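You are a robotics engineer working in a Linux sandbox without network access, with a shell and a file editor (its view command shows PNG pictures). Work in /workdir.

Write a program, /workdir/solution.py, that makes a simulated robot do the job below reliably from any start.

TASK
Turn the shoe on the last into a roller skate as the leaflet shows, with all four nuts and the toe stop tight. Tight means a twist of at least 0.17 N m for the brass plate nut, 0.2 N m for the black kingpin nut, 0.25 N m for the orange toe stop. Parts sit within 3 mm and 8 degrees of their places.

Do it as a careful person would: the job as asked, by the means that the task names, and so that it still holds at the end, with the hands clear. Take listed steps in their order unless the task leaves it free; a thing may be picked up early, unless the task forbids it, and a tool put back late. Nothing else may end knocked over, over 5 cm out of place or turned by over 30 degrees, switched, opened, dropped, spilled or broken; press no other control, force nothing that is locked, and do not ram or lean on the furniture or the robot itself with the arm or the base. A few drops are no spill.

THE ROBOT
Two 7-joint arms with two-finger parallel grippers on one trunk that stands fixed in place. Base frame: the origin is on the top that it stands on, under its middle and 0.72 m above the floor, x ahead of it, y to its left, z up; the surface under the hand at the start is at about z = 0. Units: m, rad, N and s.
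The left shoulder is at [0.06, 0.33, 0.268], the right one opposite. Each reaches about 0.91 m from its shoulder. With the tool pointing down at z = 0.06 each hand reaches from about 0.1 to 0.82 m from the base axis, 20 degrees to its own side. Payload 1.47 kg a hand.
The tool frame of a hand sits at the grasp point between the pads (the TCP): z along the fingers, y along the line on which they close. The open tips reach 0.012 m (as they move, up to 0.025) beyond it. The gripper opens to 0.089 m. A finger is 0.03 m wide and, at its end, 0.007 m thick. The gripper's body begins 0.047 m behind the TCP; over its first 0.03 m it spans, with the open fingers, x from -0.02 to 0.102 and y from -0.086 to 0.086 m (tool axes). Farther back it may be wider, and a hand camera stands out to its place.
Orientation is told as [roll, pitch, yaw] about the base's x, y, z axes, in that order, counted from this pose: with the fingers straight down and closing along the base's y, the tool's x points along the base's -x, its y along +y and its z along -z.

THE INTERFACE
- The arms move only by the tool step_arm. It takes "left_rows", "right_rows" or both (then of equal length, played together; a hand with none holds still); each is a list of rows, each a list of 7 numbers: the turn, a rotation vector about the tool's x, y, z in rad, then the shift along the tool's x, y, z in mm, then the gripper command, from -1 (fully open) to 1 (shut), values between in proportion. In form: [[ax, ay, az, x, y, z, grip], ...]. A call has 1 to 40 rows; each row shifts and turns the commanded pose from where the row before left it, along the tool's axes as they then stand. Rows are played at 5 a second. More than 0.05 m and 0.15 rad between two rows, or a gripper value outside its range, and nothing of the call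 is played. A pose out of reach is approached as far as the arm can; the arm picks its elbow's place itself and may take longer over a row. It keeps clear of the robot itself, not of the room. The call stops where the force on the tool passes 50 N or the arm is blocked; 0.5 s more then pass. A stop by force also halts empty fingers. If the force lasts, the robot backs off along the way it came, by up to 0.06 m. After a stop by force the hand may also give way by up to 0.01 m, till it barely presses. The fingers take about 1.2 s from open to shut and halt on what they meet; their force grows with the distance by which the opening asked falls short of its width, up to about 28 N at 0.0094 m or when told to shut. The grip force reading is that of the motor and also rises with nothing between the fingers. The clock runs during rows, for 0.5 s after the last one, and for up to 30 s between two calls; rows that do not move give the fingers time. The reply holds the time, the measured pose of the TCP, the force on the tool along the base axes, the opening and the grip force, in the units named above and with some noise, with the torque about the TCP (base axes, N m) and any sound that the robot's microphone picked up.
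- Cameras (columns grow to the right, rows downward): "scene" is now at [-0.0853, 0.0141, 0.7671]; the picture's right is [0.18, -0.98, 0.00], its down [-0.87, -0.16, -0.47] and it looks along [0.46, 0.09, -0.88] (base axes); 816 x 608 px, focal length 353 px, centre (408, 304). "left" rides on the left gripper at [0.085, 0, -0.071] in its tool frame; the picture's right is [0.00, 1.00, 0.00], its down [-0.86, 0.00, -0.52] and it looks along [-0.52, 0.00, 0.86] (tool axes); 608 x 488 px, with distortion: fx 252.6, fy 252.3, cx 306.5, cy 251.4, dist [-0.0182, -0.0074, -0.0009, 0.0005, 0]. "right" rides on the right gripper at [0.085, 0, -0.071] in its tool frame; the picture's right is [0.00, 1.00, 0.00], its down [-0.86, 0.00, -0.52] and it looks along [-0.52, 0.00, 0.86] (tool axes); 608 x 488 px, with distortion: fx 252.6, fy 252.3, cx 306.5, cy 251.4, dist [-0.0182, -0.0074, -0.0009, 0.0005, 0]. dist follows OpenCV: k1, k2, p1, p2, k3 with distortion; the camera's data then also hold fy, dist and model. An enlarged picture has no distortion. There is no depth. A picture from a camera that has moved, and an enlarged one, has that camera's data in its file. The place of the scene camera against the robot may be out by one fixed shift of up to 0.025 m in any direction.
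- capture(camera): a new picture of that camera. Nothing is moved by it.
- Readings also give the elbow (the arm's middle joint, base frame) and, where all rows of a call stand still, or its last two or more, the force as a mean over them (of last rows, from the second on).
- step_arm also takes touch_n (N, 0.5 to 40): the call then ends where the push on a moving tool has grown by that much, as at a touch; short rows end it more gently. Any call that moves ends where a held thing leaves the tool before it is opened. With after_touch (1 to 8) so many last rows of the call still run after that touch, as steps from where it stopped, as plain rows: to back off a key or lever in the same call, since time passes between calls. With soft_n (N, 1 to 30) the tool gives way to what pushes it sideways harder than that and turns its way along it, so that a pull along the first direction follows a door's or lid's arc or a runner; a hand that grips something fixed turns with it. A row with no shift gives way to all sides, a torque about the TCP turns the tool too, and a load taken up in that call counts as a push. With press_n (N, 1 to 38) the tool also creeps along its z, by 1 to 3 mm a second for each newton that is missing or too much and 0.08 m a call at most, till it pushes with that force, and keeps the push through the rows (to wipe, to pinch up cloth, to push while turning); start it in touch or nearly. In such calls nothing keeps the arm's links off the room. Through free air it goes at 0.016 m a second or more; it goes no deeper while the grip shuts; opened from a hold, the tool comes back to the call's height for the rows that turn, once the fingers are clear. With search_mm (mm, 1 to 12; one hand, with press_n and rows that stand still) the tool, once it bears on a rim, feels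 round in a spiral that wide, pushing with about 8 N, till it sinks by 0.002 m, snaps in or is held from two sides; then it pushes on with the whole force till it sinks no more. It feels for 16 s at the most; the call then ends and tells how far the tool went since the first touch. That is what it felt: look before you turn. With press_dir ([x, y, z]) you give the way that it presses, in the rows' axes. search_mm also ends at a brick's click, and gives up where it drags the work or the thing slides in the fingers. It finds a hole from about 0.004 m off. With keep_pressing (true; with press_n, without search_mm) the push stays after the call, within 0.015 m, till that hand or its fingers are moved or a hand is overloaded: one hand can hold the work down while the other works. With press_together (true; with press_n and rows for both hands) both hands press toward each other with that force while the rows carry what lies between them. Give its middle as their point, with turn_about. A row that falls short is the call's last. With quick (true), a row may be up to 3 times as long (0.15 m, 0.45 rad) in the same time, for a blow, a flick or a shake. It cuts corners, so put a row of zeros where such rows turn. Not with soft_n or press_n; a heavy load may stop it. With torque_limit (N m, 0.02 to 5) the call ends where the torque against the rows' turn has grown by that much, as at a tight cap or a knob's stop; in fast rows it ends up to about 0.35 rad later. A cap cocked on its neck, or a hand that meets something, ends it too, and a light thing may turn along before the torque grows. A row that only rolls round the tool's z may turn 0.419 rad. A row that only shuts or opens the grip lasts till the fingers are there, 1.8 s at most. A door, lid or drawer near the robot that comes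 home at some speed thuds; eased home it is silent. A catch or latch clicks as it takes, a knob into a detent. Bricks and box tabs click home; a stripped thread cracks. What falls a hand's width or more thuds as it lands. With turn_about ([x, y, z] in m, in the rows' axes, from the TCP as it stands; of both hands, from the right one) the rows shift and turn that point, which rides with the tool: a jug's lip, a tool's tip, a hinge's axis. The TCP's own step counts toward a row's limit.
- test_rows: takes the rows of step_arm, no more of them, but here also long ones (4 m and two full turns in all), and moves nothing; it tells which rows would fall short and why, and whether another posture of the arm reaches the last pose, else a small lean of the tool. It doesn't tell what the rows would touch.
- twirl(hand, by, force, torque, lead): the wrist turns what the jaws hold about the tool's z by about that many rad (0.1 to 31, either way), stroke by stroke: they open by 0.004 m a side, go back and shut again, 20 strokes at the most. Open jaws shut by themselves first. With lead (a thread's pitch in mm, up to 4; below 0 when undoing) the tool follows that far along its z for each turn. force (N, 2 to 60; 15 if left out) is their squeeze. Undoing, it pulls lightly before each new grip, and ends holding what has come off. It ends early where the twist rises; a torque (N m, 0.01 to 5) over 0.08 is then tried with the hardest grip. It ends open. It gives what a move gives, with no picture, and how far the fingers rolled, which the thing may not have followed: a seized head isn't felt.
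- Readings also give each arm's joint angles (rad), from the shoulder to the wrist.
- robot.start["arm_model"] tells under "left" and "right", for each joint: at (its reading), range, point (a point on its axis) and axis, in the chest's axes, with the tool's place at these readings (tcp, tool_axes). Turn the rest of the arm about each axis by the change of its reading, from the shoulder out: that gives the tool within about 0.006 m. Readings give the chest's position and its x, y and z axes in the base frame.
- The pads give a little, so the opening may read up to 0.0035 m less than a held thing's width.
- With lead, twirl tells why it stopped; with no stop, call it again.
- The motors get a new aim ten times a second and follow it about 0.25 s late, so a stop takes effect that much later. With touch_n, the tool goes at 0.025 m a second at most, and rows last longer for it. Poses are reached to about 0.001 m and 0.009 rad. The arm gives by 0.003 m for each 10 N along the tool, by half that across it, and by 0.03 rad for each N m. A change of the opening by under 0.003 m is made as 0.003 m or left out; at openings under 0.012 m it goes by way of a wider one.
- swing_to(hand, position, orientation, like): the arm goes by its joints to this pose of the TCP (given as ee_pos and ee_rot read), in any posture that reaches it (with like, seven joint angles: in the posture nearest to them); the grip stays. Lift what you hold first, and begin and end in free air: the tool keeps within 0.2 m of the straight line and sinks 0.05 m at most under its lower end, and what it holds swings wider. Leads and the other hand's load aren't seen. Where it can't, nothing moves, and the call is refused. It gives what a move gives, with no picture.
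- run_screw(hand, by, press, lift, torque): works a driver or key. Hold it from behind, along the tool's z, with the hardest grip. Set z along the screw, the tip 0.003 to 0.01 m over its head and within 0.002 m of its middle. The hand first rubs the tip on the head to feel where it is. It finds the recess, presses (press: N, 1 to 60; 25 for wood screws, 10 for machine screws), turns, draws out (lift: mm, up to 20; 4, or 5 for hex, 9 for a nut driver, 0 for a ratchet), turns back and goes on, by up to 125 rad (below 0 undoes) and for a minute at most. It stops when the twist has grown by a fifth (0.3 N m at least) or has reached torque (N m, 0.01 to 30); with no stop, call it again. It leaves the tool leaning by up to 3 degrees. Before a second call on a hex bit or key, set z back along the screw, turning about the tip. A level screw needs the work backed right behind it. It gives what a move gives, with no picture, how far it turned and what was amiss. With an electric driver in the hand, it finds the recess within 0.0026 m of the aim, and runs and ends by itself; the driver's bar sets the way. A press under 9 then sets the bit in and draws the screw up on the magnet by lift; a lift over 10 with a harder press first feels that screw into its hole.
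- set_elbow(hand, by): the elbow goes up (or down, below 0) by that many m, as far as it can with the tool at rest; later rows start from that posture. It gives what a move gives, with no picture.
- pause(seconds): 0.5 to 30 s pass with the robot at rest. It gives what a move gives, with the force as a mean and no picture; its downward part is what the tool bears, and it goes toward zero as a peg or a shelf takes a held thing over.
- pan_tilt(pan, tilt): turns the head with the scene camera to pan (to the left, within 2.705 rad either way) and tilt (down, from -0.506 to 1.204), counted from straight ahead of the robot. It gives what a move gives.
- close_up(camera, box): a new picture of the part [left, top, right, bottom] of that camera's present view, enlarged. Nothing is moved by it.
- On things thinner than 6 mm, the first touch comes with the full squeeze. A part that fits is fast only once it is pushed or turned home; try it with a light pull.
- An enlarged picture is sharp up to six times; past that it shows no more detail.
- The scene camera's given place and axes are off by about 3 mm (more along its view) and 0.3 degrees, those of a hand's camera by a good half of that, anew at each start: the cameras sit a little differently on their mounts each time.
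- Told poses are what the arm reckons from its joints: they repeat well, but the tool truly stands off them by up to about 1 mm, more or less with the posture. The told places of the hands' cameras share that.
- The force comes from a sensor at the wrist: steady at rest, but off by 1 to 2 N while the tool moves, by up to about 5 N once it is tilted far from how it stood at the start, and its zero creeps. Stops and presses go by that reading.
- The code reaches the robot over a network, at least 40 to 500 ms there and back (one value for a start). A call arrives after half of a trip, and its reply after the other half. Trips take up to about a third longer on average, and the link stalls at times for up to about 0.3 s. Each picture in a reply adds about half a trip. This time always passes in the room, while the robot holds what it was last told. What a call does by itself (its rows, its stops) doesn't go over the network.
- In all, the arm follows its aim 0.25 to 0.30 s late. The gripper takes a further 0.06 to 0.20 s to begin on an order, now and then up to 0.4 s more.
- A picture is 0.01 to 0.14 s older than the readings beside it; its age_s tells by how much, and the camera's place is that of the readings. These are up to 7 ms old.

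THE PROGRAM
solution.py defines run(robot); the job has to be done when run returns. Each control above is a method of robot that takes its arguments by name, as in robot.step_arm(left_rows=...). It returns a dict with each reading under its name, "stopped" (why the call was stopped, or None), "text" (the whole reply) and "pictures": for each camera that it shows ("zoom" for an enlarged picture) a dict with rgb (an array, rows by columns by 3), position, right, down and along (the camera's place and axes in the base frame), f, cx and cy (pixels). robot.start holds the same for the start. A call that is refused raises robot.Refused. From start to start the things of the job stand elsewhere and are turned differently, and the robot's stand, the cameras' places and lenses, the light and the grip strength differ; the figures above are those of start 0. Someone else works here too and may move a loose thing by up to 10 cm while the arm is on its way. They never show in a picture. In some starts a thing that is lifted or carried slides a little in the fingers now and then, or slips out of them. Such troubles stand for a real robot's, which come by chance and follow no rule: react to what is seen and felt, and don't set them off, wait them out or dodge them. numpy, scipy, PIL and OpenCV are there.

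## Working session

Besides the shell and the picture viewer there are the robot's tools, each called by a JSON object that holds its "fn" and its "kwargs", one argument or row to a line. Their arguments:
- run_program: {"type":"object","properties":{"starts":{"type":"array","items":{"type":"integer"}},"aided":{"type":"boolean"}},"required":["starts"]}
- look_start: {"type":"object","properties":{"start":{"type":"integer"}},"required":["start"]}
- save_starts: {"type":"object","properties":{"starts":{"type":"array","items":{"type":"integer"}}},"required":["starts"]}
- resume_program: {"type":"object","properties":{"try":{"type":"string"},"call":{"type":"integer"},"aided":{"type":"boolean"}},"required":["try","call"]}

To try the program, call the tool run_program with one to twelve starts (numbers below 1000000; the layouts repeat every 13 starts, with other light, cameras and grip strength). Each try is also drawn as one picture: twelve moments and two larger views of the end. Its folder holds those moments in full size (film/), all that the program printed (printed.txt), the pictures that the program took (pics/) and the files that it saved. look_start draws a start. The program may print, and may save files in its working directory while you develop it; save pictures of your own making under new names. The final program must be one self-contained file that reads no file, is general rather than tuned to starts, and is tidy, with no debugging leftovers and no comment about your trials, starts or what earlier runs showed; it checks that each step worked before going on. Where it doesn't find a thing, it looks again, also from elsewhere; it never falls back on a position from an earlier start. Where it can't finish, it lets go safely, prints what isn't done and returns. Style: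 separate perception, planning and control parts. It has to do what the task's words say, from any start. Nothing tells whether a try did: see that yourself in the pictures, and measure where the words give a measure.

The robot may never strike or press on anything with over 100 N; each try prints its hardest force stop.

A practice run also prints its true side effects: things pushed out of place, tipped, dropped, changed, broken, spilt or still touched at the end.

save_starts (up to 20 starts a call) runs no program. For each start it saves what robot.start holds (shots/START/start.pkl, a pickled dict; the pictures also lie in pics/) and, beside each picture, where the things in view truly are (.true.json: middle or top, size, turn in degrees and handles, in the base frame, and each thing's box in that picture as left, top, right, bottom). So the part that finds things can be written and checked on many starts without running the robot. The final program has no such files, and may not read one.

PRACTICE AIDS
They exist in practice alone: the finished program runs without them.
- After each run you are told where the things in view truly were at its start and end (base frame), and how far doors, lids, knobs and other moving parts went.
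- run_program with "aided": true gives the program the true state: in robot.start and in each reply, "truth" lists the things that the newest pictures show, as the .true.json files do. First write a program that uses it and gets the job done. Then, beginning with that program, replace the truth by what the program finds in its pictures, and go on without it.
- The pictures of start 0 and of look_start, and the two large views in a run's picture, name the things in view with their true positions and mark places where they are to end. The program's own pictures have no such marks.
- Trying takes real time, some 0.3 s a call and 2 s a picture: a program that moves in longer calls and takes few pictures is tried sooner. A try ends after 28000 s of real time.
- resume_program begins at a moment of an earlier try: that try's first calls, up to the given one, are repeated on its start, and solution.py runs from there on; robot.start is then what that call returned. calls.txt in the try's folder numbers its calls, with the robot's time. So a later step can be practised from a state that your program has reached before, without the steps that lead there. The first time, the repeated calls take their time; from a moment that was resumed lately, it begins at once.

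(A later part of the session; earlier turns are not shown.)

```bash
cd /workdir && ls -la . src dev runs | head -120
```

```text
.:
total 72
drwxr-xr-x  8 agent agent  4096 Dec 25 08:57 .
drwxr-xr-x 22 root  root   4096 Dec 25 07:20 ..
drwxr-xr-x  2 agent agent  4096 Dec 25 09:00 dev
drwxr-xr-x  2 agent agent  4096 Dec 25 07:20 pics
drwxr-xr-x 29 agent agent  4096 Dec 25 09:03 runs
drwxr-xr-x 22 agent agent  4096 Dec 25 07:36 shots
-rw-r--r--  1 agent agent 33550 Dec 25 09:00 solution.py
drwxr-xr-x  2 agent agent  4096 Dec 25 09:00 src
drwxr-xr-x  3 agent agent  4096 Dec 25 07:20 start0

dev:
total 14636
drwxr-xr-x 2 agent agent    4096 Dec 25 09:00 .
drwxr-xr-x 8 agent agent    4096 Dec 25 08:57 ..
-rw-r--r-- 1 agent agent    2381 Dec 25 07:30 base.py
-rw-r--r-- 1 agent agent    4971 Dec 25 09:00 collect.py
-rw-r--r-- 1 agent agent    1352 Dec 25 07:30 e1.py
-rw-r--r-- 1 agent agent     977 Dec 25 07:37 e2.py
-rw-r--r-- 1 agent agent    1255 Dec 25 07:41 e3.py
-rw-r--r-- 1 agent agent    1480 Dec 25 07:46 e4.py
-rw-r--r-- 1 agent agent     911 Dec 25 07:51 e5.py
-rw-r--r-- 1 agent agent     857 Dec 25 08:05 e6.py
-rw-r--r-- 1 agent agent    4669 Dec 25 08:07 e7.py
-rw-r--r-- 1 agent agent    1702 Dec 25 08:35 e8.py
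-rw-r--r-- 1 agent agent    1103 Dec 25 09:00 fake.py
-rw-r--r-- 1 agent agent    1356 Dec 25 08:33 grid.py
-rw-r--r-- 1 agent agent    2087 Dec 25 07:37 kin.py
-rw-r--r-- 1 agent agent     828 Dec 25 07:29 leaf.py
-rw-r--r-- 1 agent agent 6081135 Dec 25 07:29 leaflet.png
-rw-r--r-- 1 agent agent 2880152 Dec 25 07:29 leaflet_s.png
-rw-r--r-- 1 agent agent    4468 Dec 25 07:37 lib.py
-rw-r--r-- 1 agent agent 3565916 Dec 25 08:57 m1.png
-rw-r--r-- 1 agent agent 2361718 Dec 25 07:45 m2.png
-rw-r--r-- 1 agent agent     786 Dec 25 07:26 montage.py
-rw-r--r-- 1 agent agent     555 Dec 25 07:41 tri.py

runs:
total 116
drwxr-xr-x 29 agent agent 4096 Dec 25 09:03 .
drwxr-xr-x  8 agent agent 4096 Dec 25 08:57 ..
drwxr-xr-x  4 agent agent 4096 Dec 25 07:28 002_start0
drwxr-xr-x  4 agent agent 4096 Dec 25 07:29 003_start0
drwxr-xr-x  4 agent agent 4096 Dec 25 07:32 004_start0
drwxr-xr-x  4 agent agent 4096 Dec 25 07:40 006_start2
drwxr-xr-x  4 agent agent 4096 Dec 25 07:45 007_start2
drwxr-xr-x  4 agent agent 4096 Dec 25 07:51 008_start10
drwxr-xr-x  4 agent agent 4096 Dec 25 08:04 009_start10
drwxr-xr-x  4 agent agent 4096 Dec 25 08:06 010_start0
drwxr-xr-x  4 agent agent 4096 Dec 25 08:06 010_start1
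drwxr-xr-x  4 agent agent 4096 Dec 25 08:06 010_start5
drwxr-xr-x  4 agent agent 4096 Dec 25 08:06 010_start8
drwxr-xr-x  4 agent agent 4096 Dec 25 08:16 011_start10
drwxr-xr-x  4 agent agent 4096 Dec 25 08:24 011_start3
drwxr-xr-x  4 agent agent 4096 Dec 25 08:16 011_start4
drwxr-xr-x  4 agent agent 4096 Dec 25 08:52 012_start10
drwxr-xr-x  4 agent agent 4096 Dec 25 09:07 013_start13
drwxr-xr-x  4 agent agent 4096 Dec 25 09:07 013_start14
drwxr-xr-x  4 agent agent 4096 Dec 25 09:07 013_start15
drwxr-xr-x  4 agent agent 4096 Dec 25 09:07 013_start16
drwxr-xr-x  4 agent agent 4096 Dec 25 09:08 013_start17
drwxr-xr-x  4 agent agent 4096 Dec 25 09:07 013_start18
drwxr-xr-x  4 agent agent 4096 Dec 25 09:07 013_start19
drwxr-xr-x  4 agent agent 4096 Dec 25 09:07 013_start20
drwxr-xr-x  4 agent agent 4096 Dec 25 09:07 013_start21
drwxr-xr-x  4 agent agent 4096 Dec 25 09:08 013_start22
drwxr-xr-x  4 agent agent 4096 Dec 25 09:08 013_start24
drwxr-xr-x  4 agent agent 4096 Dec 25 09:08 013_start25

src:
total 44
drwxr-xr-x 2 agent agent  4096 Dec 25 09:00 .
drwxr-xr-x 8 agent agent  4096 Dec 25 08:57 ..
-rw-r--r-- 1 agent agent 10426 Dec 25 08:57 a_geometry.py
-rw-r--r-- 1 agent agent  5244 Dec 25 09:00 b_kit.py
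-rw-r--r-- 1 agent agent  9130 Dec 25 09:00 d_motion.py
-rw-r--r-- 1 agent agent  3779 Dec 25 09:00 f_arm.py
```

```bash
cd /workdir && cat src/a_geometry.py src/b_kit.py
```

```text
"""Builds a roller skate on the shoe that sits on the last, step by step as the leaflet shows.

Lengths are in mm and angles in degrees, except for joint angles (rad) and at the robot's
interface.  A pose is a 4 x 4 matrix.  The file has five parts: geometry, the kit, perception,
planning and control.
"""
import itertools
from dataclasses import dataclass
from functools import cached_property, lru_cache

import cv2
import numpy as np
from scipy.spatial.transform import Rotation


class Trouble(Exception):
    """Something did not work out; the text says what."""


# =================================================================================================
# Geometry
# =================================================================================================

X, Y, Z = np.eye(3)
DOWN = np.diag([-1.0, 1.0, -1.0, 1.0])      # the tool, pointing down and closing along y


def shift(x=0.0, y=0.0, z=0.0):
    pose = np.eye(4)
    pose[:3, 3] = x, y, z
    return pose


def spin(vector):
    """The turn by a rotation vector in rad."""
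    pose = np.eye(4)
    pose[:3, :3] = cv2.Rodrigues(np.array(vector, float))[0]
    return pose


def turn(axis, degrees):
    return spin(unit(axis) * np.radians(degrees))


def rotation_vector(pose):
    return Rotation.from_matrix(pose[:3, :3]).as_rotvec()


def inverse(pose):
    return np.linalg.inv(pose)


def carry(pose, points):
    """Points given in the frame of a pose, told in the frame that the pose is told in."""
    return np.asarray(points, float) @ pose[:3, :3].T + pose[:3, 3]


def place_of(pose):
    return pose[:3, 3].copy()


def moved_to(pose, place):
    pose = pose.copy()
    pose[:3, 3] = place
    return pose


def length(vectors):
    return np.linalg.norm(vectors, axis=-1)


def unit(vectors):
    vectors = np.asarray(vectors, float)
    return vectors / np.maximum(length(vectors), 1e-9)[..., None]


def angle_between(a, b):
    return np.degrees(np.arccos(np.clip(unit(a) @ unit(b), -1, 1)))


def tilt_of(pose):
    return angle_between(pose[:3, 2], Z)


def heading_of(pose):
    return np.degrees(np.arctan2(pose[1, 0], pose[0, 0]))


def aligning(a, b):
    """The smallest turn that takes direction a to direction b."""
    axis = np.cross(a, b)
    if length(axis) < 1e-9:
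        axis = np.cross(a, X if abs(unit(a)[0]) < 0.9 else Y)
    return turn(axis, angle_between(a, b))


def gap_between(a, b):
    """How far apart two poses are: (mm, degrees)."""
    return length(a[:3, 3] - b[:3, 3]), np.degrees(length(rotation_vector(inverse(a) @ b)))


def spaced(low, high, step):
    """The middles of the pieces that a stretch falls into, each a step long at the most."""
    count = max(1, int(np.ceil(abs(high - low) / step)))
    return low + (high - low) * (np.arange(count) + 0.5) / count


class Box:
    """A solid between limits in x, y and z."""

    def __init__(self, x, y, z):
        self.low, self.high = np.sort(np.array([x, y, z], float)).T

    def holds(self, points):
        return ((points > self.low) & (points < self.high)).all(-1)

    def creases(self, step):
        """Rows of point, tangent and the normals of the two faces that meet there."""
        rows = []
        for a, b, c in ((0, 1, 2), (1, 2, 0), (2, 0, 1)):
            for sign_b, sign_c in itertools.product((-1, 1), repeat=2):
                for along in spaced(self.low[a], self.high[a], step):
                    point = np.empty(3)
                    point[a] = along
                    point[b] = (self.high if sign_b > 0 else self.low)[b]
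                    point[c] = (self.high if sign_c > 0 else self.low)[c]
                    rows.append([point, np.eye(3)[a], sign_b * np.eye(3)[b], sign_c * np.eye(3)[c]])
        return np.array(rows)

    def limbs(self, eye, step):
        return np.empty((0, 4, 3))

    def skin(self, step):
        """Points all over the surface."""
        ticks = [np.linspace(a, b, 1 + int(np.ceil((b - a) / step))) for a, b in zip(self.low, self.high)]
        points = np.stack(np.meshgrid(*ticks), -1).reshape(-1, 3)
        return points[~self.holds(points)]


class Lathe:
    """A solid turned about the z axis of a frame, from (radius, height) pairs, bottom to top."""

    def __init__(self, profile, frame=np.eye(4), bore=0.0):
        self.profile, self.frame, self.bore = np.array(profile, float), frame, bore
        self.back = inverse(frame)

    def holds(self, points):
        local = carry(self.back, points)
        radius = np.hypot(local[..., 0], local[..., 1])
        outer = np.interp(local[..., 2], self.profile[:, 1], self.profile[:, 0], left=-1, right=-1)
        return (radius < outer) & (radius >= self.bore)

    @cached_property
    def section(self):
        """The corners of the cut through one side, and the normal of the face after each."""
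        corners = np.vstack([[self.bore, self.profile[0, 1]], self.profile, [self.bore, self.profile[-1, 1]]])
        sides = unit(np.roll(corners, -1, 0) - corners)
        return corners, np.stack([sides[:, 1], -sides[:, 0]], 1)

    def _rows(self, angles, corner, tangent, first, second):
        outward = np.stack([np.cos(angles), np.sin(angles), 0 * angles], -1)
        point, first, second = (v[..., :1] * outward + v[..., 1:] * Z for v in (corner, first, second))
        along = np.cross(Z, outward) if tangent is None else tangent[0] * outward + tangent[1] * Z
        rows = np.stack([point, along, first, second], 1) @ self.frame[:3, :3].T
        rows[:, 0] += self.frame[:3, 3]
        return rows

    def creases(self, step):
        corners, normals = self.section
        return np.concatenate([
            self._rows(spaced(0, 2 * np.pi, min(step / corner[0], 0.4)), corner, None, normals[i - 1], normals[i])
            for i, corner in enumerate(corners) if corner[0] > 0])

    def limbs(self, eye, step):
        """Rows as for creases, along the lines where the round faces turn away from the eye."""
        x, y, z = carry(self.back, eye)
        corners, normals = self.section
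        rows = [np.empty((0, 4, 3))]
        for low, high, normal in zip(corners[1:-2], corners[2:-1], normals[1:-2]):
            cosine = (normal @ low - normal[1] * z) / max(normal[0] * np.hypot(x, y), 1e-9)
            if abs(cosine) < 0.95:
                points = low + spaced(0, 1, step / length(high - low))[:, None] * (high - low)
                for sign in (-1, 1):
                    angles = np.full(len(points), np.arctan2(y, x) + sign * np.arccos(cosine))
                    rows.append(self._rows(angles, points, unit(high - low), normal, normal))
        return np.concatenate(rows)

    def skin(self, step):
        corners, normals = self.section
        rows = []
        for low, high, normal in zip(corners[:-1], corners[1:], normals):
            for corner in np.linspace(low, high, 1 + int(np.ceil(length(high - low) / step)))[:-1]:
                angles = spaced(0, 2 * np.pi, min(step / max(corner[0], 1e-3), 0.8))
                rows.append(self._rows(angles, corner, None, normal, normal)[:, 0])
        return np.concatenate(rows)


class Slab:
    """A solid between two heights, over a polygon whose corners run anticlockwise."""

    def __init__(self, corners, z):
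        self.corners, self.z = np.array(corners, float), z

    def covers(self, points):
        x, y = points[..., 0, None], points[..., 1, None]
        (x0, y0), (x1, y1) = self.corners.T, np.roll(self.corners, -1, 0).T
        crossing = ((y0 > y) != (y1 > y)) & (x < x0 + (y - y0) * (x1 - x0) / (y1 - y0 + 1e-12))
        return crossing.sum(-1) % 2 == 1

    def holds(self, points):
        inside = (points[..., 2] > self.z[0]) & (points[..., 2] < self.z[1])
        inside[inside] = self.covers(points[inside])
        return inside

    def creases(self, step):
        rows = []
        for a, b in zip(self.corners, np.roll(self.corners, -1, 0)):
            along = unit([*(b - a), 0])
            for share in spaced(0, 1, step / length(b - a)):
                for z, face in zip(self.z, (-Z, Z)):
                    rows.append([[*(a + share * (b - a)), z], along, np.cross(along, Z), face])
        return np.array(rows)

    def limbs(self, eye, step):
        return np.empty((0, 4, 3))

    def skin(self, step):
        rim = self.creases(step)[::2, 0]
        walls = [rim * (1, 1, 0) + z * Z for z in np.linspace(*self.z, 1 + int(np.ceil(np.ptp(self.z) / step)))]
        ticks = [spaced(low, high, step) for low, high in zip(self.corners.min(0), self.corners.max(0))]
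        top = np.stack(np.meshgrid(*ticks, [self.z[1]]), -1).reshape(-1, 3)
        return np.concatenate([*walls, top[self.covers(top)]])


class Shape:
    """Solids that make up one rigid thing; step is the spacing of the points along its edges."""

    def __init__(self, *solids, step=2.0):
        self.solids, self.step = solids, step

    def holds(self, points):
        return np.any([solid.holds(points) for solid in self.solids], axis=0)

    @cached_property
    def skin(self):
        return np.concatenate([solid.skin(2 * self.step) for solid in self.solids])

    @cached_property
    def creases(self):
        rows = np.concatenate([solid.creases(self.step) for solid in self.solids])
        points, _, first, second = rows.transpose(1, 0, 2)
        flush = self.holds(points + 0.2 * first - 0.1 * second) | self.holds(points + 0.2 * second - 0.1 * first)
        return rows[~flush]

    def edges(self, eye, screens=()):
        """Points and tangents of the edges that an eye sees past some (shape, pose) screens."""
        towards = unit(eye - self.creases[:, 0])
        first, second = (np.sum(self.creases[:, i] * towards, 1) for i in (2, 3))
        sharp = np.sum(self.creases[:, 2] * self.creases[:, 3], 1) < 0.6
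        shown = (np.maximum(first, second) > 0) & (sharp | (np.minimum(first, second) < 0))
        rows = np.concatenate([self.creases[shown], *(solid.limbs(eye, self.step) for solid in self.solids)])
        rows = rows[self.in_sight(rows[:, 0] + 0.2 * (rows[:, 2] + rows[:, 3]), eye, screens)]
        return rows[:, 0], rows[:, 1]

    def in_sight(self, points, eye, screens=()):
        rays = points[:, None] + unit(eye - points)[:, None] * np.linspace(0.6, 8.5, 14)[:, None] ** 2
        hidden = self.holds(rays)
        for shape, pose in screens:
            hidden |= shape.holds(carry(inverse(pose), rays))
        return ~hidden.any(1)


# =================================================================================================
# The kit: the shapes of the parts, of the shoe on its board and of the hand
# =================================================================================================

@dataclass(frozen=True, eq=False)
class Part:
    name: str
    shape: Shape
    width: float            # where the jaws take it
    height: float
    count: int = 2
    twist: float = 0.0      # N m that count as tight


def tube(diameter, low, high, frame=np.eye(4), hole=0.0):
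    return Lathe([(diameter / 2, low), (diameter / 2, high)], frame, hole / 2)


def pin(diameter, low, high, x):
    radius = diameter / 2
    return Lathe([(radius, low), (radius, high - 2), (radius - 1.2, high)], shift(x))


def ring(name, diameter, height, hole, **more):
    shape = Shape(tube(diameter, -height / 2, height / 2, hole=hole), step=1.5)
    return Part(name, shape, diameter, height, **more)


def rounded(x, y, radius):
    """The corners of a rectangle with rounded ends."""
    middles = [(x[1] - radius, y[1] - radius), (x[0] + radius, y[1] - radius),
               (x[0] + radius, y[0] + radius), (x[1] - radius, y[0] + radius)]
    return [np.add(middle, radius * turn(Z, 90 * quarter + angle)[:2, 0])
            for quarter, middle in enumerate(middles) for angle in np.linspace(0, 90, 5)]


# The shoe's frame lies on the sole, midway between its studs, with x towards the toe.  It is the
# frame of the seated plate, too.
STUD_X, KINGPIN_X, CUP_X, TOE_X = 21.0, 58.0, 86.0, 129.0
STUD_TIP, KINGPIN_TIP, TOE_TIP = 18.0, 57.0, 27.0
TABLE_TOP, BOARD_TOP, SOLE_TOP = 0.0, 11.0, 151.0       # in the robot's frame
BOARD_X, BOARD_Y = (-402.0, 434.0), (-199.0, 99.0)

PLATE = Part("plate", Shape(
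    Slab(rounded((-103, 147), (-20, 20), 16), (0, 6)),
    *(tube(26, 6, 10, shift(side * KINGPIN_X)) for side in (-1, 1)),
    *(pin(8, 10, KINGPIN_TIP, side * KINGPIN_X) for side in (-1, 1)),
    *(tube(18, 6, 18, shift(side * CUP_X), 8.4) for side in (-1, 1)),
    pin(8, 6, TOE_TIP, TOE_X)), width=40, height=6, count=1)

# A truck's frame lies in the middle of its axle (y), with x towards the eye for the kingpin.
EYE_X, WHEEL_Y, WHEEL_SIZE, TRUCK_DROOP = 24.5, 46.5, 54.0, 23.0
TRUCK = Part("truck", Shape(
    *(Lathe([(22.5, -13.5), (27, -10), (27, 10), (22.5, 13.5)], shift(y=side * WHEEL_Y) @ turn(X, 90))
      for side in (-1, 1)),
    Box((-7, 7), (-33, 33), (-5, 4)), Box((-4.5, 4.5), (-33, 33), (-5, 7)),
    tube(25, -12, -7, shift(EYE_X), 9)), width=14, height=WHEEL_SIZE)

BRASS = ring("brass nut", 21, 12, 6.5, twist=0.17)
RED = ring("red cushion", 24, 12, 9)
WHITE = ring("white cushion", 22, 12, 9)
RETAINER = ring("retainer", 26, 5, 9)
BLACK = ring("black nut", 25, 13, 8.5, twist=0.2)
GREEN = ring("green spacer", 22, 10, 9, count=1)
TOE_STOP = Part("toe stop", Shape(tube(26, -16, -2, hole=8.5), tube(42, -2, 16)),
                width=42, height=32, count=1, twist=0.25)
RINGS = (BRASS, RED, WHITE, RETAINER, BLACK, GREEN)

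STUDS = Shape(*(pin(6, 0, STUD_TIP, side * STUD_X) for side in (-1, 1)), step=1.0)
SHOE_HALF_WIDTHS = [(-129, 8), (-120, 28), (-100, 41), (-60, 45), (0, 46), (70, 56), (110, 51), (140, 34), (160, 10)]
FLOOR = BOARD_TOP - SOLE_TOP                             # the board's top in the shoe's frame
SHOE = Shape(
    Slab([(x, -y) for x, y in SHOE_HALF_WIDTHS] + SHOE_HALF_WIDTHS[::-1], (FLOOR, 0)),
    Slab(rounded((-96, 108), (-63, 63), 25), (FLOOR, FLOOR + 12)), step=3.5)
STANDS = Shape(                                          # battens, blocks and pegs on the board
    *(Box((x - 5, x + 5), (-170, -120), (FLOOR, FLOOR + 10)) for x in (-78, 103)),
    *(Box((x - 6, x + 6), (-38, -2), (FLOOR, FLOOR + 8)) for x in (335, 397)),
    *(tube(diameter, FLOOR, FLOOR + height, shift(x, -5))
      for x in (-234.5, -349) for diameter, height in ((17, 15), (7, 32))))

CAMERA_PLACE = np.array([85.0, 0.0, -71.0])              # in the tool's frame
WIDEST_OPENING = 89.0


def finger_reach(opening):
    """How far the fingertips stand out beyond the TCP."""
    return np.sqrt(55.0 ** 2 - (opening / 2 - 9) ** 2) - 30.3


@lru_cache(maxsize=None)
def hand_shape(narrow, wide):
    """The room that the hand takes while its opening goes from narrow to wide."""
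    tip, root, inner, outer = finger_reach(narrow), finger_reach(wide), narrow / 2, wide / 2
    finger = [((-15.5, 15.5), (inner, outer + 7), (root - 38, tip)),
              ((-8.5, 8.5), (inner, outer + 14), (root - 38, tip - 9)),
              ((-14.5, 14.5), (inner, outer + 16.5), (root - 44, tip - 38)),
              ((-14.5, 14.5), (min(inner, 15), outer + 22), (root - 49, tip - 44)),
              ((-14.5, 14.5), (min(inner, 10), outer + 34), (-47, tip - 49)),
              ((-8.0, 8.0), (inner, min(outer + 53, 87)), (-90, tip - 59))]
    body = [((-23, 31), (-53, 53), (-90, -46)), ((-38, 38), (-53, 53), (-155, -90)),
            ((-56, -23), (-19, 19), (-122, -78)), ((73, 111), (-22, 22), (-101, -62)),
            ((31, 80), (-8, 8), (-128, -85)), ((-42, 42), (-42, 42), (-290, -155))]
    return Shape(*(Box(x, np.multiply(y, side), z) for x, y, z in finger for side in (-1, 1)),
                 *(Box(*limits) for limits in body))
```

```bash
cd /workdir && cat src/d_motion.py src/f_arm.py dev/collect.py
```

```text
# =================================================================================================
# Planning: the arm's postures, the free room, and ways through it
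# =================================================================================================

class Kinematics:
    """Where a seven-joint arm's tool is for given joint angles, and the other way round."""

    def __init__(self, model, chest):
        self.zero = np.array(model["at"])
        self.low, self.high = np.array(model["range"]).T
        self.points = carry(chest, 1000 * np.array(model["point"]))
        self.axes = unit(model["axis"]) @ chest[:3, :3].T
        tool = shift(*(1000 * np.array(model["tcp"])))
        tool[:3, :3] = Rotation.from_matrix(np.array(model["tool_axes"]).T).as_matrix()
        self.tool = chest @ tool
        self.shoulder = self.points[0]
        self.sense = np.sign(self.axes[0, 2])

    def forward(self, joints):
        """The tool's pose, and a point on each joint's axis and its direction."""
        rotation, offset = np.eye(3), np.zeros(3)
        points, axes = np.empty((2, 7, 3))
        for i, change in enumerate(joints - self.zero):
            points[i], axes[i] = rotation @ self.points[i] + offset, rotation @ self.axes[i]
            rotation = rotation @ cv2.Rodrigues(change * self.axes[i])[0]
            offset = points[i] - rotation @ self.points[i]
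        pose = shift(*offset)
        pose[:3, :3] = rotation
        return pose @ self.tool, points, axes

    def solve(self, goal, joints, keep_swivel=False):
        """The joint angles near the given ones that bring the tool to a pose, or None."""
        joints = np.array(joints, float)
        for _ in range(25):
            pose, points, axes = self.forward(joints)
            error = np.r_[(goal - pose)[:3, 3] / 300, rotation_vector(goal @ inverse(pose))]
            if length(error) < 3e-4:
                return joints
            jacobian = np.vstack([np.cross(axes, pose[:3, 3] - points).T / 300, axes.T])
            jacobian[:, 2] *= not keep_swivel
            change = jacobian.T @ np.linalg.solve(jacobian @ jacobian.T + 1e-3 * np.eye(6), error)
            joints += change / max(1, np.abs(change).max() / 0.5)
            joints[:6] = np.clip(joints, self.low, self.high)[:6]
        return None

    def slack(self, joints):
        """How far the joints are from the ends of their ranges."""
        return min((joints - self.low).min(), (self.high - joints).min())

    def bearing(self, place):
        return np.arctan2(*(place - self.shoulder)[1::-1])

    def posture(self, goal, swivels=(0.0,)):
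        """Elbow-up joint angles for a tool pose that leave every joint some play, or None."""
        bearing = self.bearing(carry(goal, (0, 0, -240)))
        roll = (bearing - np.arctan2(-goal[1, 0], -goal[0, 0])) % (2 * np.pi) - np.pi
        for swivel in swivels:
            guess = [self.sense * bearing - swivel, -0.3, swivel, 2.4, 0, 1.0, self.sense * roll]
            joints = self.solve(goal, guess, keep_swivel=True)
            if joints is not None:
                joints[6] = (joints[6] + np.pi) % (2 * np.pi) - np.pi
                if self.slack(joints) > 0.06 and abs(joints[4]) < 2.0:
                    return joints
        return None

    def follow(self, joints, goal):
        """The joint angles after a straight move to a pose, or None if a joint runs out."""
        start = self.forward(joints)[0]
        steps = 1 + int(gap_between(start, goal)[0] / 30)
        turning = rotation_vector(inverse(start) @ goal)
        for share in np.arange(1, steps + 1) / steps:
            place = start[:3, 3] + share * (goal - start)[:3, 3]
            after = self.solve(moved_to(start @ spin(share * turning), place), joints)
            if after is None or self.slack(after) < 0.02 or np.abs(after - joints).max() > 0.6:
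                return None
            joints = after
        return joints

    def raised(self, joints, height):
        """A posture above the given one with the tool upright and the wrist rolled alike."""
        place = place_of(self.forward(joints)[0])
        bearing = self.bearing(place)
        radius = np.clip(length((place - self.shoulder)[:2]), 260, 560)
        place = self.shoulder * (1, 1, 0) + (radius * np.cos(bearing), radius * np.sin(bearing), height)
        yaw = bearing - np.pi - self.sense * np.clip(joints[6], -2.9, 2.9)
        return self.posture(shift(*place) @ spin(yaw * Z) @ DOWN)


def post(place, radius, top):
    return Shape(tube(2 * radius, 0, top, shift(*place[:2])), step=10).skin


def load_box(part, held):
    """The box, in the tool's frame, around a part that is held at a pose."""
    points = carry(held, part.shape.skin)
    return Box(*zip(points.min(0), points.max(0)))


class Room:
    """Everything that the hand must keep clear of, as points, above the table and the board."""

    def __init__(self, shoe, posts, things):
        self.to_shoe = inverse(shoe)
        fixed = [carry(shoe, shape.skin) for shape in (SHOE, STUDS, STANDS)]
        self.points = np.concatenate([*fixed, *posts, *(carry(pose, shape.skin) for shape, pose in things)])

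    def on_board(self, points, margin=0.0):
        x, y = np.moveaxis(carry(self.to_shoe, points), -1, 0)[:2]
        return ((x > BOARD_X[0] - margin) & (x < BOARD_X[1] + margin)
                & (y > BOARD_Y[0] - margin) & (y < BOARD_Y[1] + margin))

    def height_of(self, points, margin=1.0):
        """How far the lowest of some points is above the board or the table."""
        return (points[:, 2] - np.where(self.on_board(points, margin), BOARD_TOP, TABLE_TOP)).min()

    def clearance(self, boxes, tool, sweep=np.zeros(3), enough=30.0):
        """The least distance to the things from boxes on the tool, while it shifts along its axes."""
        low = np.array([box.low for box in boxes]) + np.minimum(sweep, 0)
        high = np.array([box.high for box in boxes]) + np.maximum(sweep, 0)
        points = carry(inverse(tool), self.points)
        points = points[((points > low.min(0) - enough) & (points < high.max(0) + enough)).all(1), None]
        gaps = np.maximum(np.maximum(low - points, points - high), 0)
        return np.sqrt(np.einsum("ijk,ijk->ij", gaps, gaps).min(initial=enough ** 2))

    def arm_clearance(self, arm, joints, boxes):
        """The least distance from the hand and the forearm to anything, the floor included."""
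        tool, points, _ = arm.forward(joints)
        forearm = np.linspace(points[3], points[5], 5)
        links = length(self.points[::3, None] - forearm).min() - 60
        corners = np.array([list(itertools.product(*zip(box.low, box.high))) for box in boxes]).reshape(-1, 3)
        return min(self.clearance(boxes, tool), links, self.height_of(carry(tool, corners), 10))

    def sees(self, eye, target):
        """Whether nothing tall stands between an eye and a target."""
        offsets = self.points[self.points[:, 2] > target[2] + 45] - target
        line = unit(eye - target)
        offsets = offsets[offsets @ line < length(eye - target)]
        return length(np.cross(offsets, line)).min(initial=np.inf) > 16


TRAVEL_HEIGHT = 300.0


def routes(room, arm, start, goal, boxes):
    """Lists of postures that lead by joint moves from start to goal, the best first."""
    def clearance(a, b):
        steps = 2 + int(max(np.abs(b - a)[:6].max() / 0.06, abs(b - a)[6] / 0.2))
        return min(room.arm_clearance(arm, joints, boxes) for joints in np.linspace(a, b, steps))

    wanted = min(18.0, *(0.85 * room.arm_clearance(arm, end, boxes) for end in (start, goal)))
    up, over = arm.raised(start, TRAVEL_HEIGHT), arm.raised(goal, TRAVEL_HEIGHT)
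    unrolled = None if over is None else arm.raised(np.r_[start[:6], over[6]], TRAVEL_HEIGHT)
    second_best = []
    for vias in ([], [up], [over], [up, over], [up, unrolled, over]):
        if all(via is not None for via in vias):
            route = [*vias, goal]
            least = min(clearance(a, b) for a, b in zip([start, *vias], route))
            if least >= max(wanted, 4):
                yield route
            elif least >= 4:
                second_best.append((-least, len(second_best), route))
    yield from (route for *_, route in sorted(second_best))


def travel_time(start, goal):
    return max(np.abs(goal - start)[:6].max(), 0.5 * abs(goal - start)[6])


def viewpoints(room, arm, joints, target, height, boxes):
    """Postures from which the hand's camera looks down at a target, the handiest first."""
    for extra, aside in ((0, 0), (0, 45), (60, 20), (60, 85), (130, 20), (130, 110)):
        found = []
        for yaw in range(0, 360, 20):
            eye = shift(*target) @ shift(z=height + extra) @ turn(Z, yaw) @ DOWN @ shift(aside)
            tool = eye @ shift(*-CAMERA_PLACE)
            if room.clearance(boxes, tool) >= 22 and room.sees(place_of(eye), target):
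                posture = arm.posture(tool)
                if posture is not None:
                    found.append(posture)
        yield from sorted(found, key=lambda posture: travel_time(joints, posture))[:3]


# =================================================================================================
# Control: one arm
# =================================================================================================

class Arm:
    """Moves one arm and reads it, in mm and in poses."""

    def __init__(self, robot, side):
        self.robot, self.side, self.reply = robot, side, robot.start
        chest = shift(*(1000 * np.array(robot.start["chest position"])))
        chest[:3, :3] = np.array(robot.start["chest axes"]).T
        self.kinematics = Kinematics(robot.start["arm_model"][side], chest)
        self.aim = self.tool                    # the commanded pose
        self.opening = self.width               # the commanded opening
        self.camera_error = np.zeros(3)         # in the tool's frame

    def read(self, name):
        return np.array(self.reply[f"{self.side}_{name}"], float)

    @property
    def tool(self):
        pose = shift(*(1000 * self.read("ee_pos")))
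        pose[:3, :3] = Rotation.from_euler("xyz", self.read("ee_rot")).as_matrix()
        return pose @ DOWN

    @property
    def joints(self):
        return self.read("joint angles")

    @property
    def width(self):
        return 1000 * float(self.read("grip_width"))

    def row(self, change=np.eye(4)):
        grip = np.clip(1 - 2 * self.opening / WIDEST_OPENING, -1, 1)
        return [float(value) for value in (*rotation_vector(change), *change[:3, 3], grip)]

    def rows_to(self, goal, step=35.0, turning=0.13):
        """Rows for a straight move from the commanded pose."""
        vector = rotation_vector(inverse(self.aim) @ goal)
        count = max(1, int(np.ceil(max(gap_between(self.aim, goal)[0] / step, length(vector) / turning))))
        poses = [moved_to(self.aim @ spin(share * vector), self.aim[:3, 3] + share * (goal - self.aim)[:3, 3])
                 for share in np.linspace(0, 1, count + 1)]
        return [self.row(inverse(a) @ b) for a, b in zip(poses, poses[1:])]

    def play(self, rows, **options):
        """Plays rows and returns why they were stopped, or None."""
        for first in range(0, len(rows), 40):
            batch = rows[first:first + 40]
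            self.reply = self.robot.step_arm(**{f"{self.side}_rows": batch}, **options)
            if self.reply["stopped"] or "press_n" in options:
                self.aim = self.tool
                return self.reply["stopped"]
            for row in batch:
                self.aim = self.aim @ shift(*row[3:6]) @ spin(row[:3])
        return None

    def move(self, goal, step=35.0, **options):
        return self.play(self.rows_to(goal, step), **options)

    def settle(self, goal, within=0.35):
        """Moves to a pose and takes out what the arm's friction leaves of the way."""
        stopped = self.move(goal, 15)
        for _ in range(3):
            error = (goal - self.tool)[:3, 3]
            if stopped or length(error[:2]) < within:
                break
            stopped = self.move(shift(*error) @ self.aim)
        return stopped

    def grip(self, opening):
        self.opening = opening
        self.play([self.row()])

    def swing(self, joints):
        """Goes to a posture by the joints; False if the robot will not."""
        goal = self.kinematics.forward(joints)[0]
        orientation = Rotation.from_matrix((goal @ DOWN)[:3, :3]).as_euler("xyz")
        try:
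            self.reply = self.robot.swing_to(hand=self.side, position=(place_of(goal) / 1000).tolist(),
                                             orientation=orientation.tolist(), like=joints.tolist())
        except self.robot.Refused:
            return False
        self.aim = self.tool if self.reply["stopped"] else goal
        return not self.reply["stopped"]

import builtins, json, time
LOG=open('log.txt','w')
def log(*a): builtins.print(*a,file=LOG,flush=True)
META=[]
def zoom(robot,a,X,half,tag):
    T=a.tool; d=carry(inverse(T),X)-CAMERA_PLACE
    z=d@[-0.519,0,0.855]; u=306.5+252.6*d[1]/z; v=251.4+252.3*(d@[-0.855,0,-0.519])/z
    h=max(252.6*half/z,41); w=h*608/488
    u=np.clip(u,w,608-w); v=np.clip(v,h,488-h)
    r=robot.close_up(camera=a.side,box=[int(u-w),int(v-h),int(u+w),int(v+h)]); note(a,tag,r,'zoom')
def note(a,tag,r,cam):
    META.append(dict(tag=tag,cam=cam,side=a.side,tool=a.tool.tolist(),w=a.width,truth=r.get('truth'),pos=np.array(r['pictures'][cam]['position']).tolist()))
    json.dump(META,open('meta.json','w'))
    return r
def wide(robot,a,tag): return note(a,tag,robot.capture(camera=a.side),a.side)
def go(room,a,q):
    boxes=hand_shape(round(a.opening),round(a.opening)).solids
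    for route in routes(room,a.kinematics,a.joints,q,boxes):
        t=a.reply['t']
        if all(a.swing(v) for v in route):
            log(a.side,'went',len(route),place_of(a.tool).round(),q.round(2),'off',np.abs(a.joints-q).max().round(3),np.round(gap_between(a.tool,a.aim),2),'t',a.reply['t']); return True
        log('refused/stopped',a.reply['stopped'])
    log('no route',q.round(2)); return False
def run(robot):
    arms={s:Arm(robot,s) for s in ('left','right')}; L,R=arms.values()
    truth={}
    def take(r):
        for t in r['truth']: truth[t['name'],tuple(np.round(np.array(t['centre'])*50))]=t
    take(robot.start)
    c=[t for t in truth.values() if t['name']=='skate shoe'][0]['centre']
    shoe=shift(c[0]*1000,c[1]*1000-16,151)@turn(Z,90)
    posts=[post((0,0),55,700)]+[post(a.kinematics.shoulder,55,330) for a in arms.values()]
    room=Room(shoe,posts[:1],[])
    def at(a,p,yaw):
        q=a.kinematics.posture(shift(*p)@turn(Z,yaw)@DOWN)
        if q is None: log('no posture',p,yaw); return False
        return go(room,a,q)
    P=place_of(shoe)
    at(R,(290,-280,330),-25); take(wide(robot,R,'survey')); at(R,(400,-250,330),-90); take(wide(robot,R,'survey')); at(R,(330,-430,330),-120); take(wide(robot,R,'survey'))
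    at(L,(290,300,330),25); take(wide(robot,L,'survey')); at(L,(400,330,330),90); take(wide(robot,L,'survey'))
    at(L,(430,P[1],330),0); take(wide(robot,L,'survey'));  at(L,(210,P[1]+40,330),0); take(wide(robot,L,'survey'))
    at(L,(330,430,330),120); take(wide(robot,L,'survey'))
    take(note(L,'scene',robot.capture(camera='scene'),'scene'))
    for a,yaws in ((L,(0,90,180,270)),(R,(-270,-180,-90,0))):
        at(a,P+(0,60 if a is L else -60,170),0 if a is L else -180); take(wide(robot,a,'shoe'))
        for yaw in yaws:
            at(a,P+(0,0,75),yaw); zoom(robot,a,P+(0,0,9),36,'studs')
        at(a,(330,430 if a is L else -430,330),120 if a is L else -120)
    things=[]
    for t in truth.values():
        if t['name']!='skate shoe':
            s=np.array(t['size'])*500
            things.append((Shape(Box((-s[0],s[0]),(-s[1],s[1]),(-s[2],s[2])),step=4),shift(*np.array(t['centre'])*1000)@turn(Z,t['yaw'])))
    room=Room(shoe,posts[:1],things)
    rng=np.random.default_rng(int(robot.start['left_ee_pos'][0]*1e4))
    for a in (L,R):
        a.grip(36); boxes=hand_shape(36,36).solids
        for t in sorted(truth.values(),key=lambda t:t['centre'][1]):
            p=np.array(t['centre'])*1000
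            if t['name']=='skate shoe' or (p[1]>-60)!=(a is L): continue
            big='truck'==t['name'][-5:] or 'plate'==t['name'][-5:]
            half=135 if 'plate'==t['name'][-5:] else 85 if big else 40
            log(t['name'],p); t0=time.process_time()
            for q in viewpoints(room,a.kinematics,a.joints,p,200 if big else 170,boxes):
                if go(room,a,q): break
            else: log('no view'); continue
            log('cpu',round(time.process_time()-t0,2))
            wide(robot,a,t['name']); zoom(robot,a,p+rng.normal(0,2,3),half,t['name'])
            options=[]
            for yaw in range(0,360,15):
                if big and abs((yaw-t['yaw']-(0 if half>100 else 90)+90)%180-90)>8: continue
                for lean in (0,12,24):
                  for way in ((0,) if lean==0 else (-1,1)):
                    T=shift(*p)@turn(Z,yaw)@turn(Y,lean*way)@DOWN@shift(z=-100 if big else -85)
                    if room.clearance(boxes,T)>20:
                        q=a.kinematics.posture(T)
                        if q is not None: options.append((lean/6+travel_time(a.joints,q)+rng.uniform(0,1),len(options),q))
            for _,_,q in sorted(options)[:2]:
                if go(room,a,q):
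                    zoom(robot,a,p+rng.normal(0,1,3),half,t['name'])
                    r=robot.test_rows(**{a.side+'_rows':[[0,0,0,0,0,30,0]]*2}); log(r['text'][:300], {k:v for k,v in r.items() if k not in('text','pictures','truth')} if t['name'].startswith('green') else '')
                    break
            else: log('no second view')
        at(a,(330,430 if a is L else -430,330),120 if a is L else -120)
```

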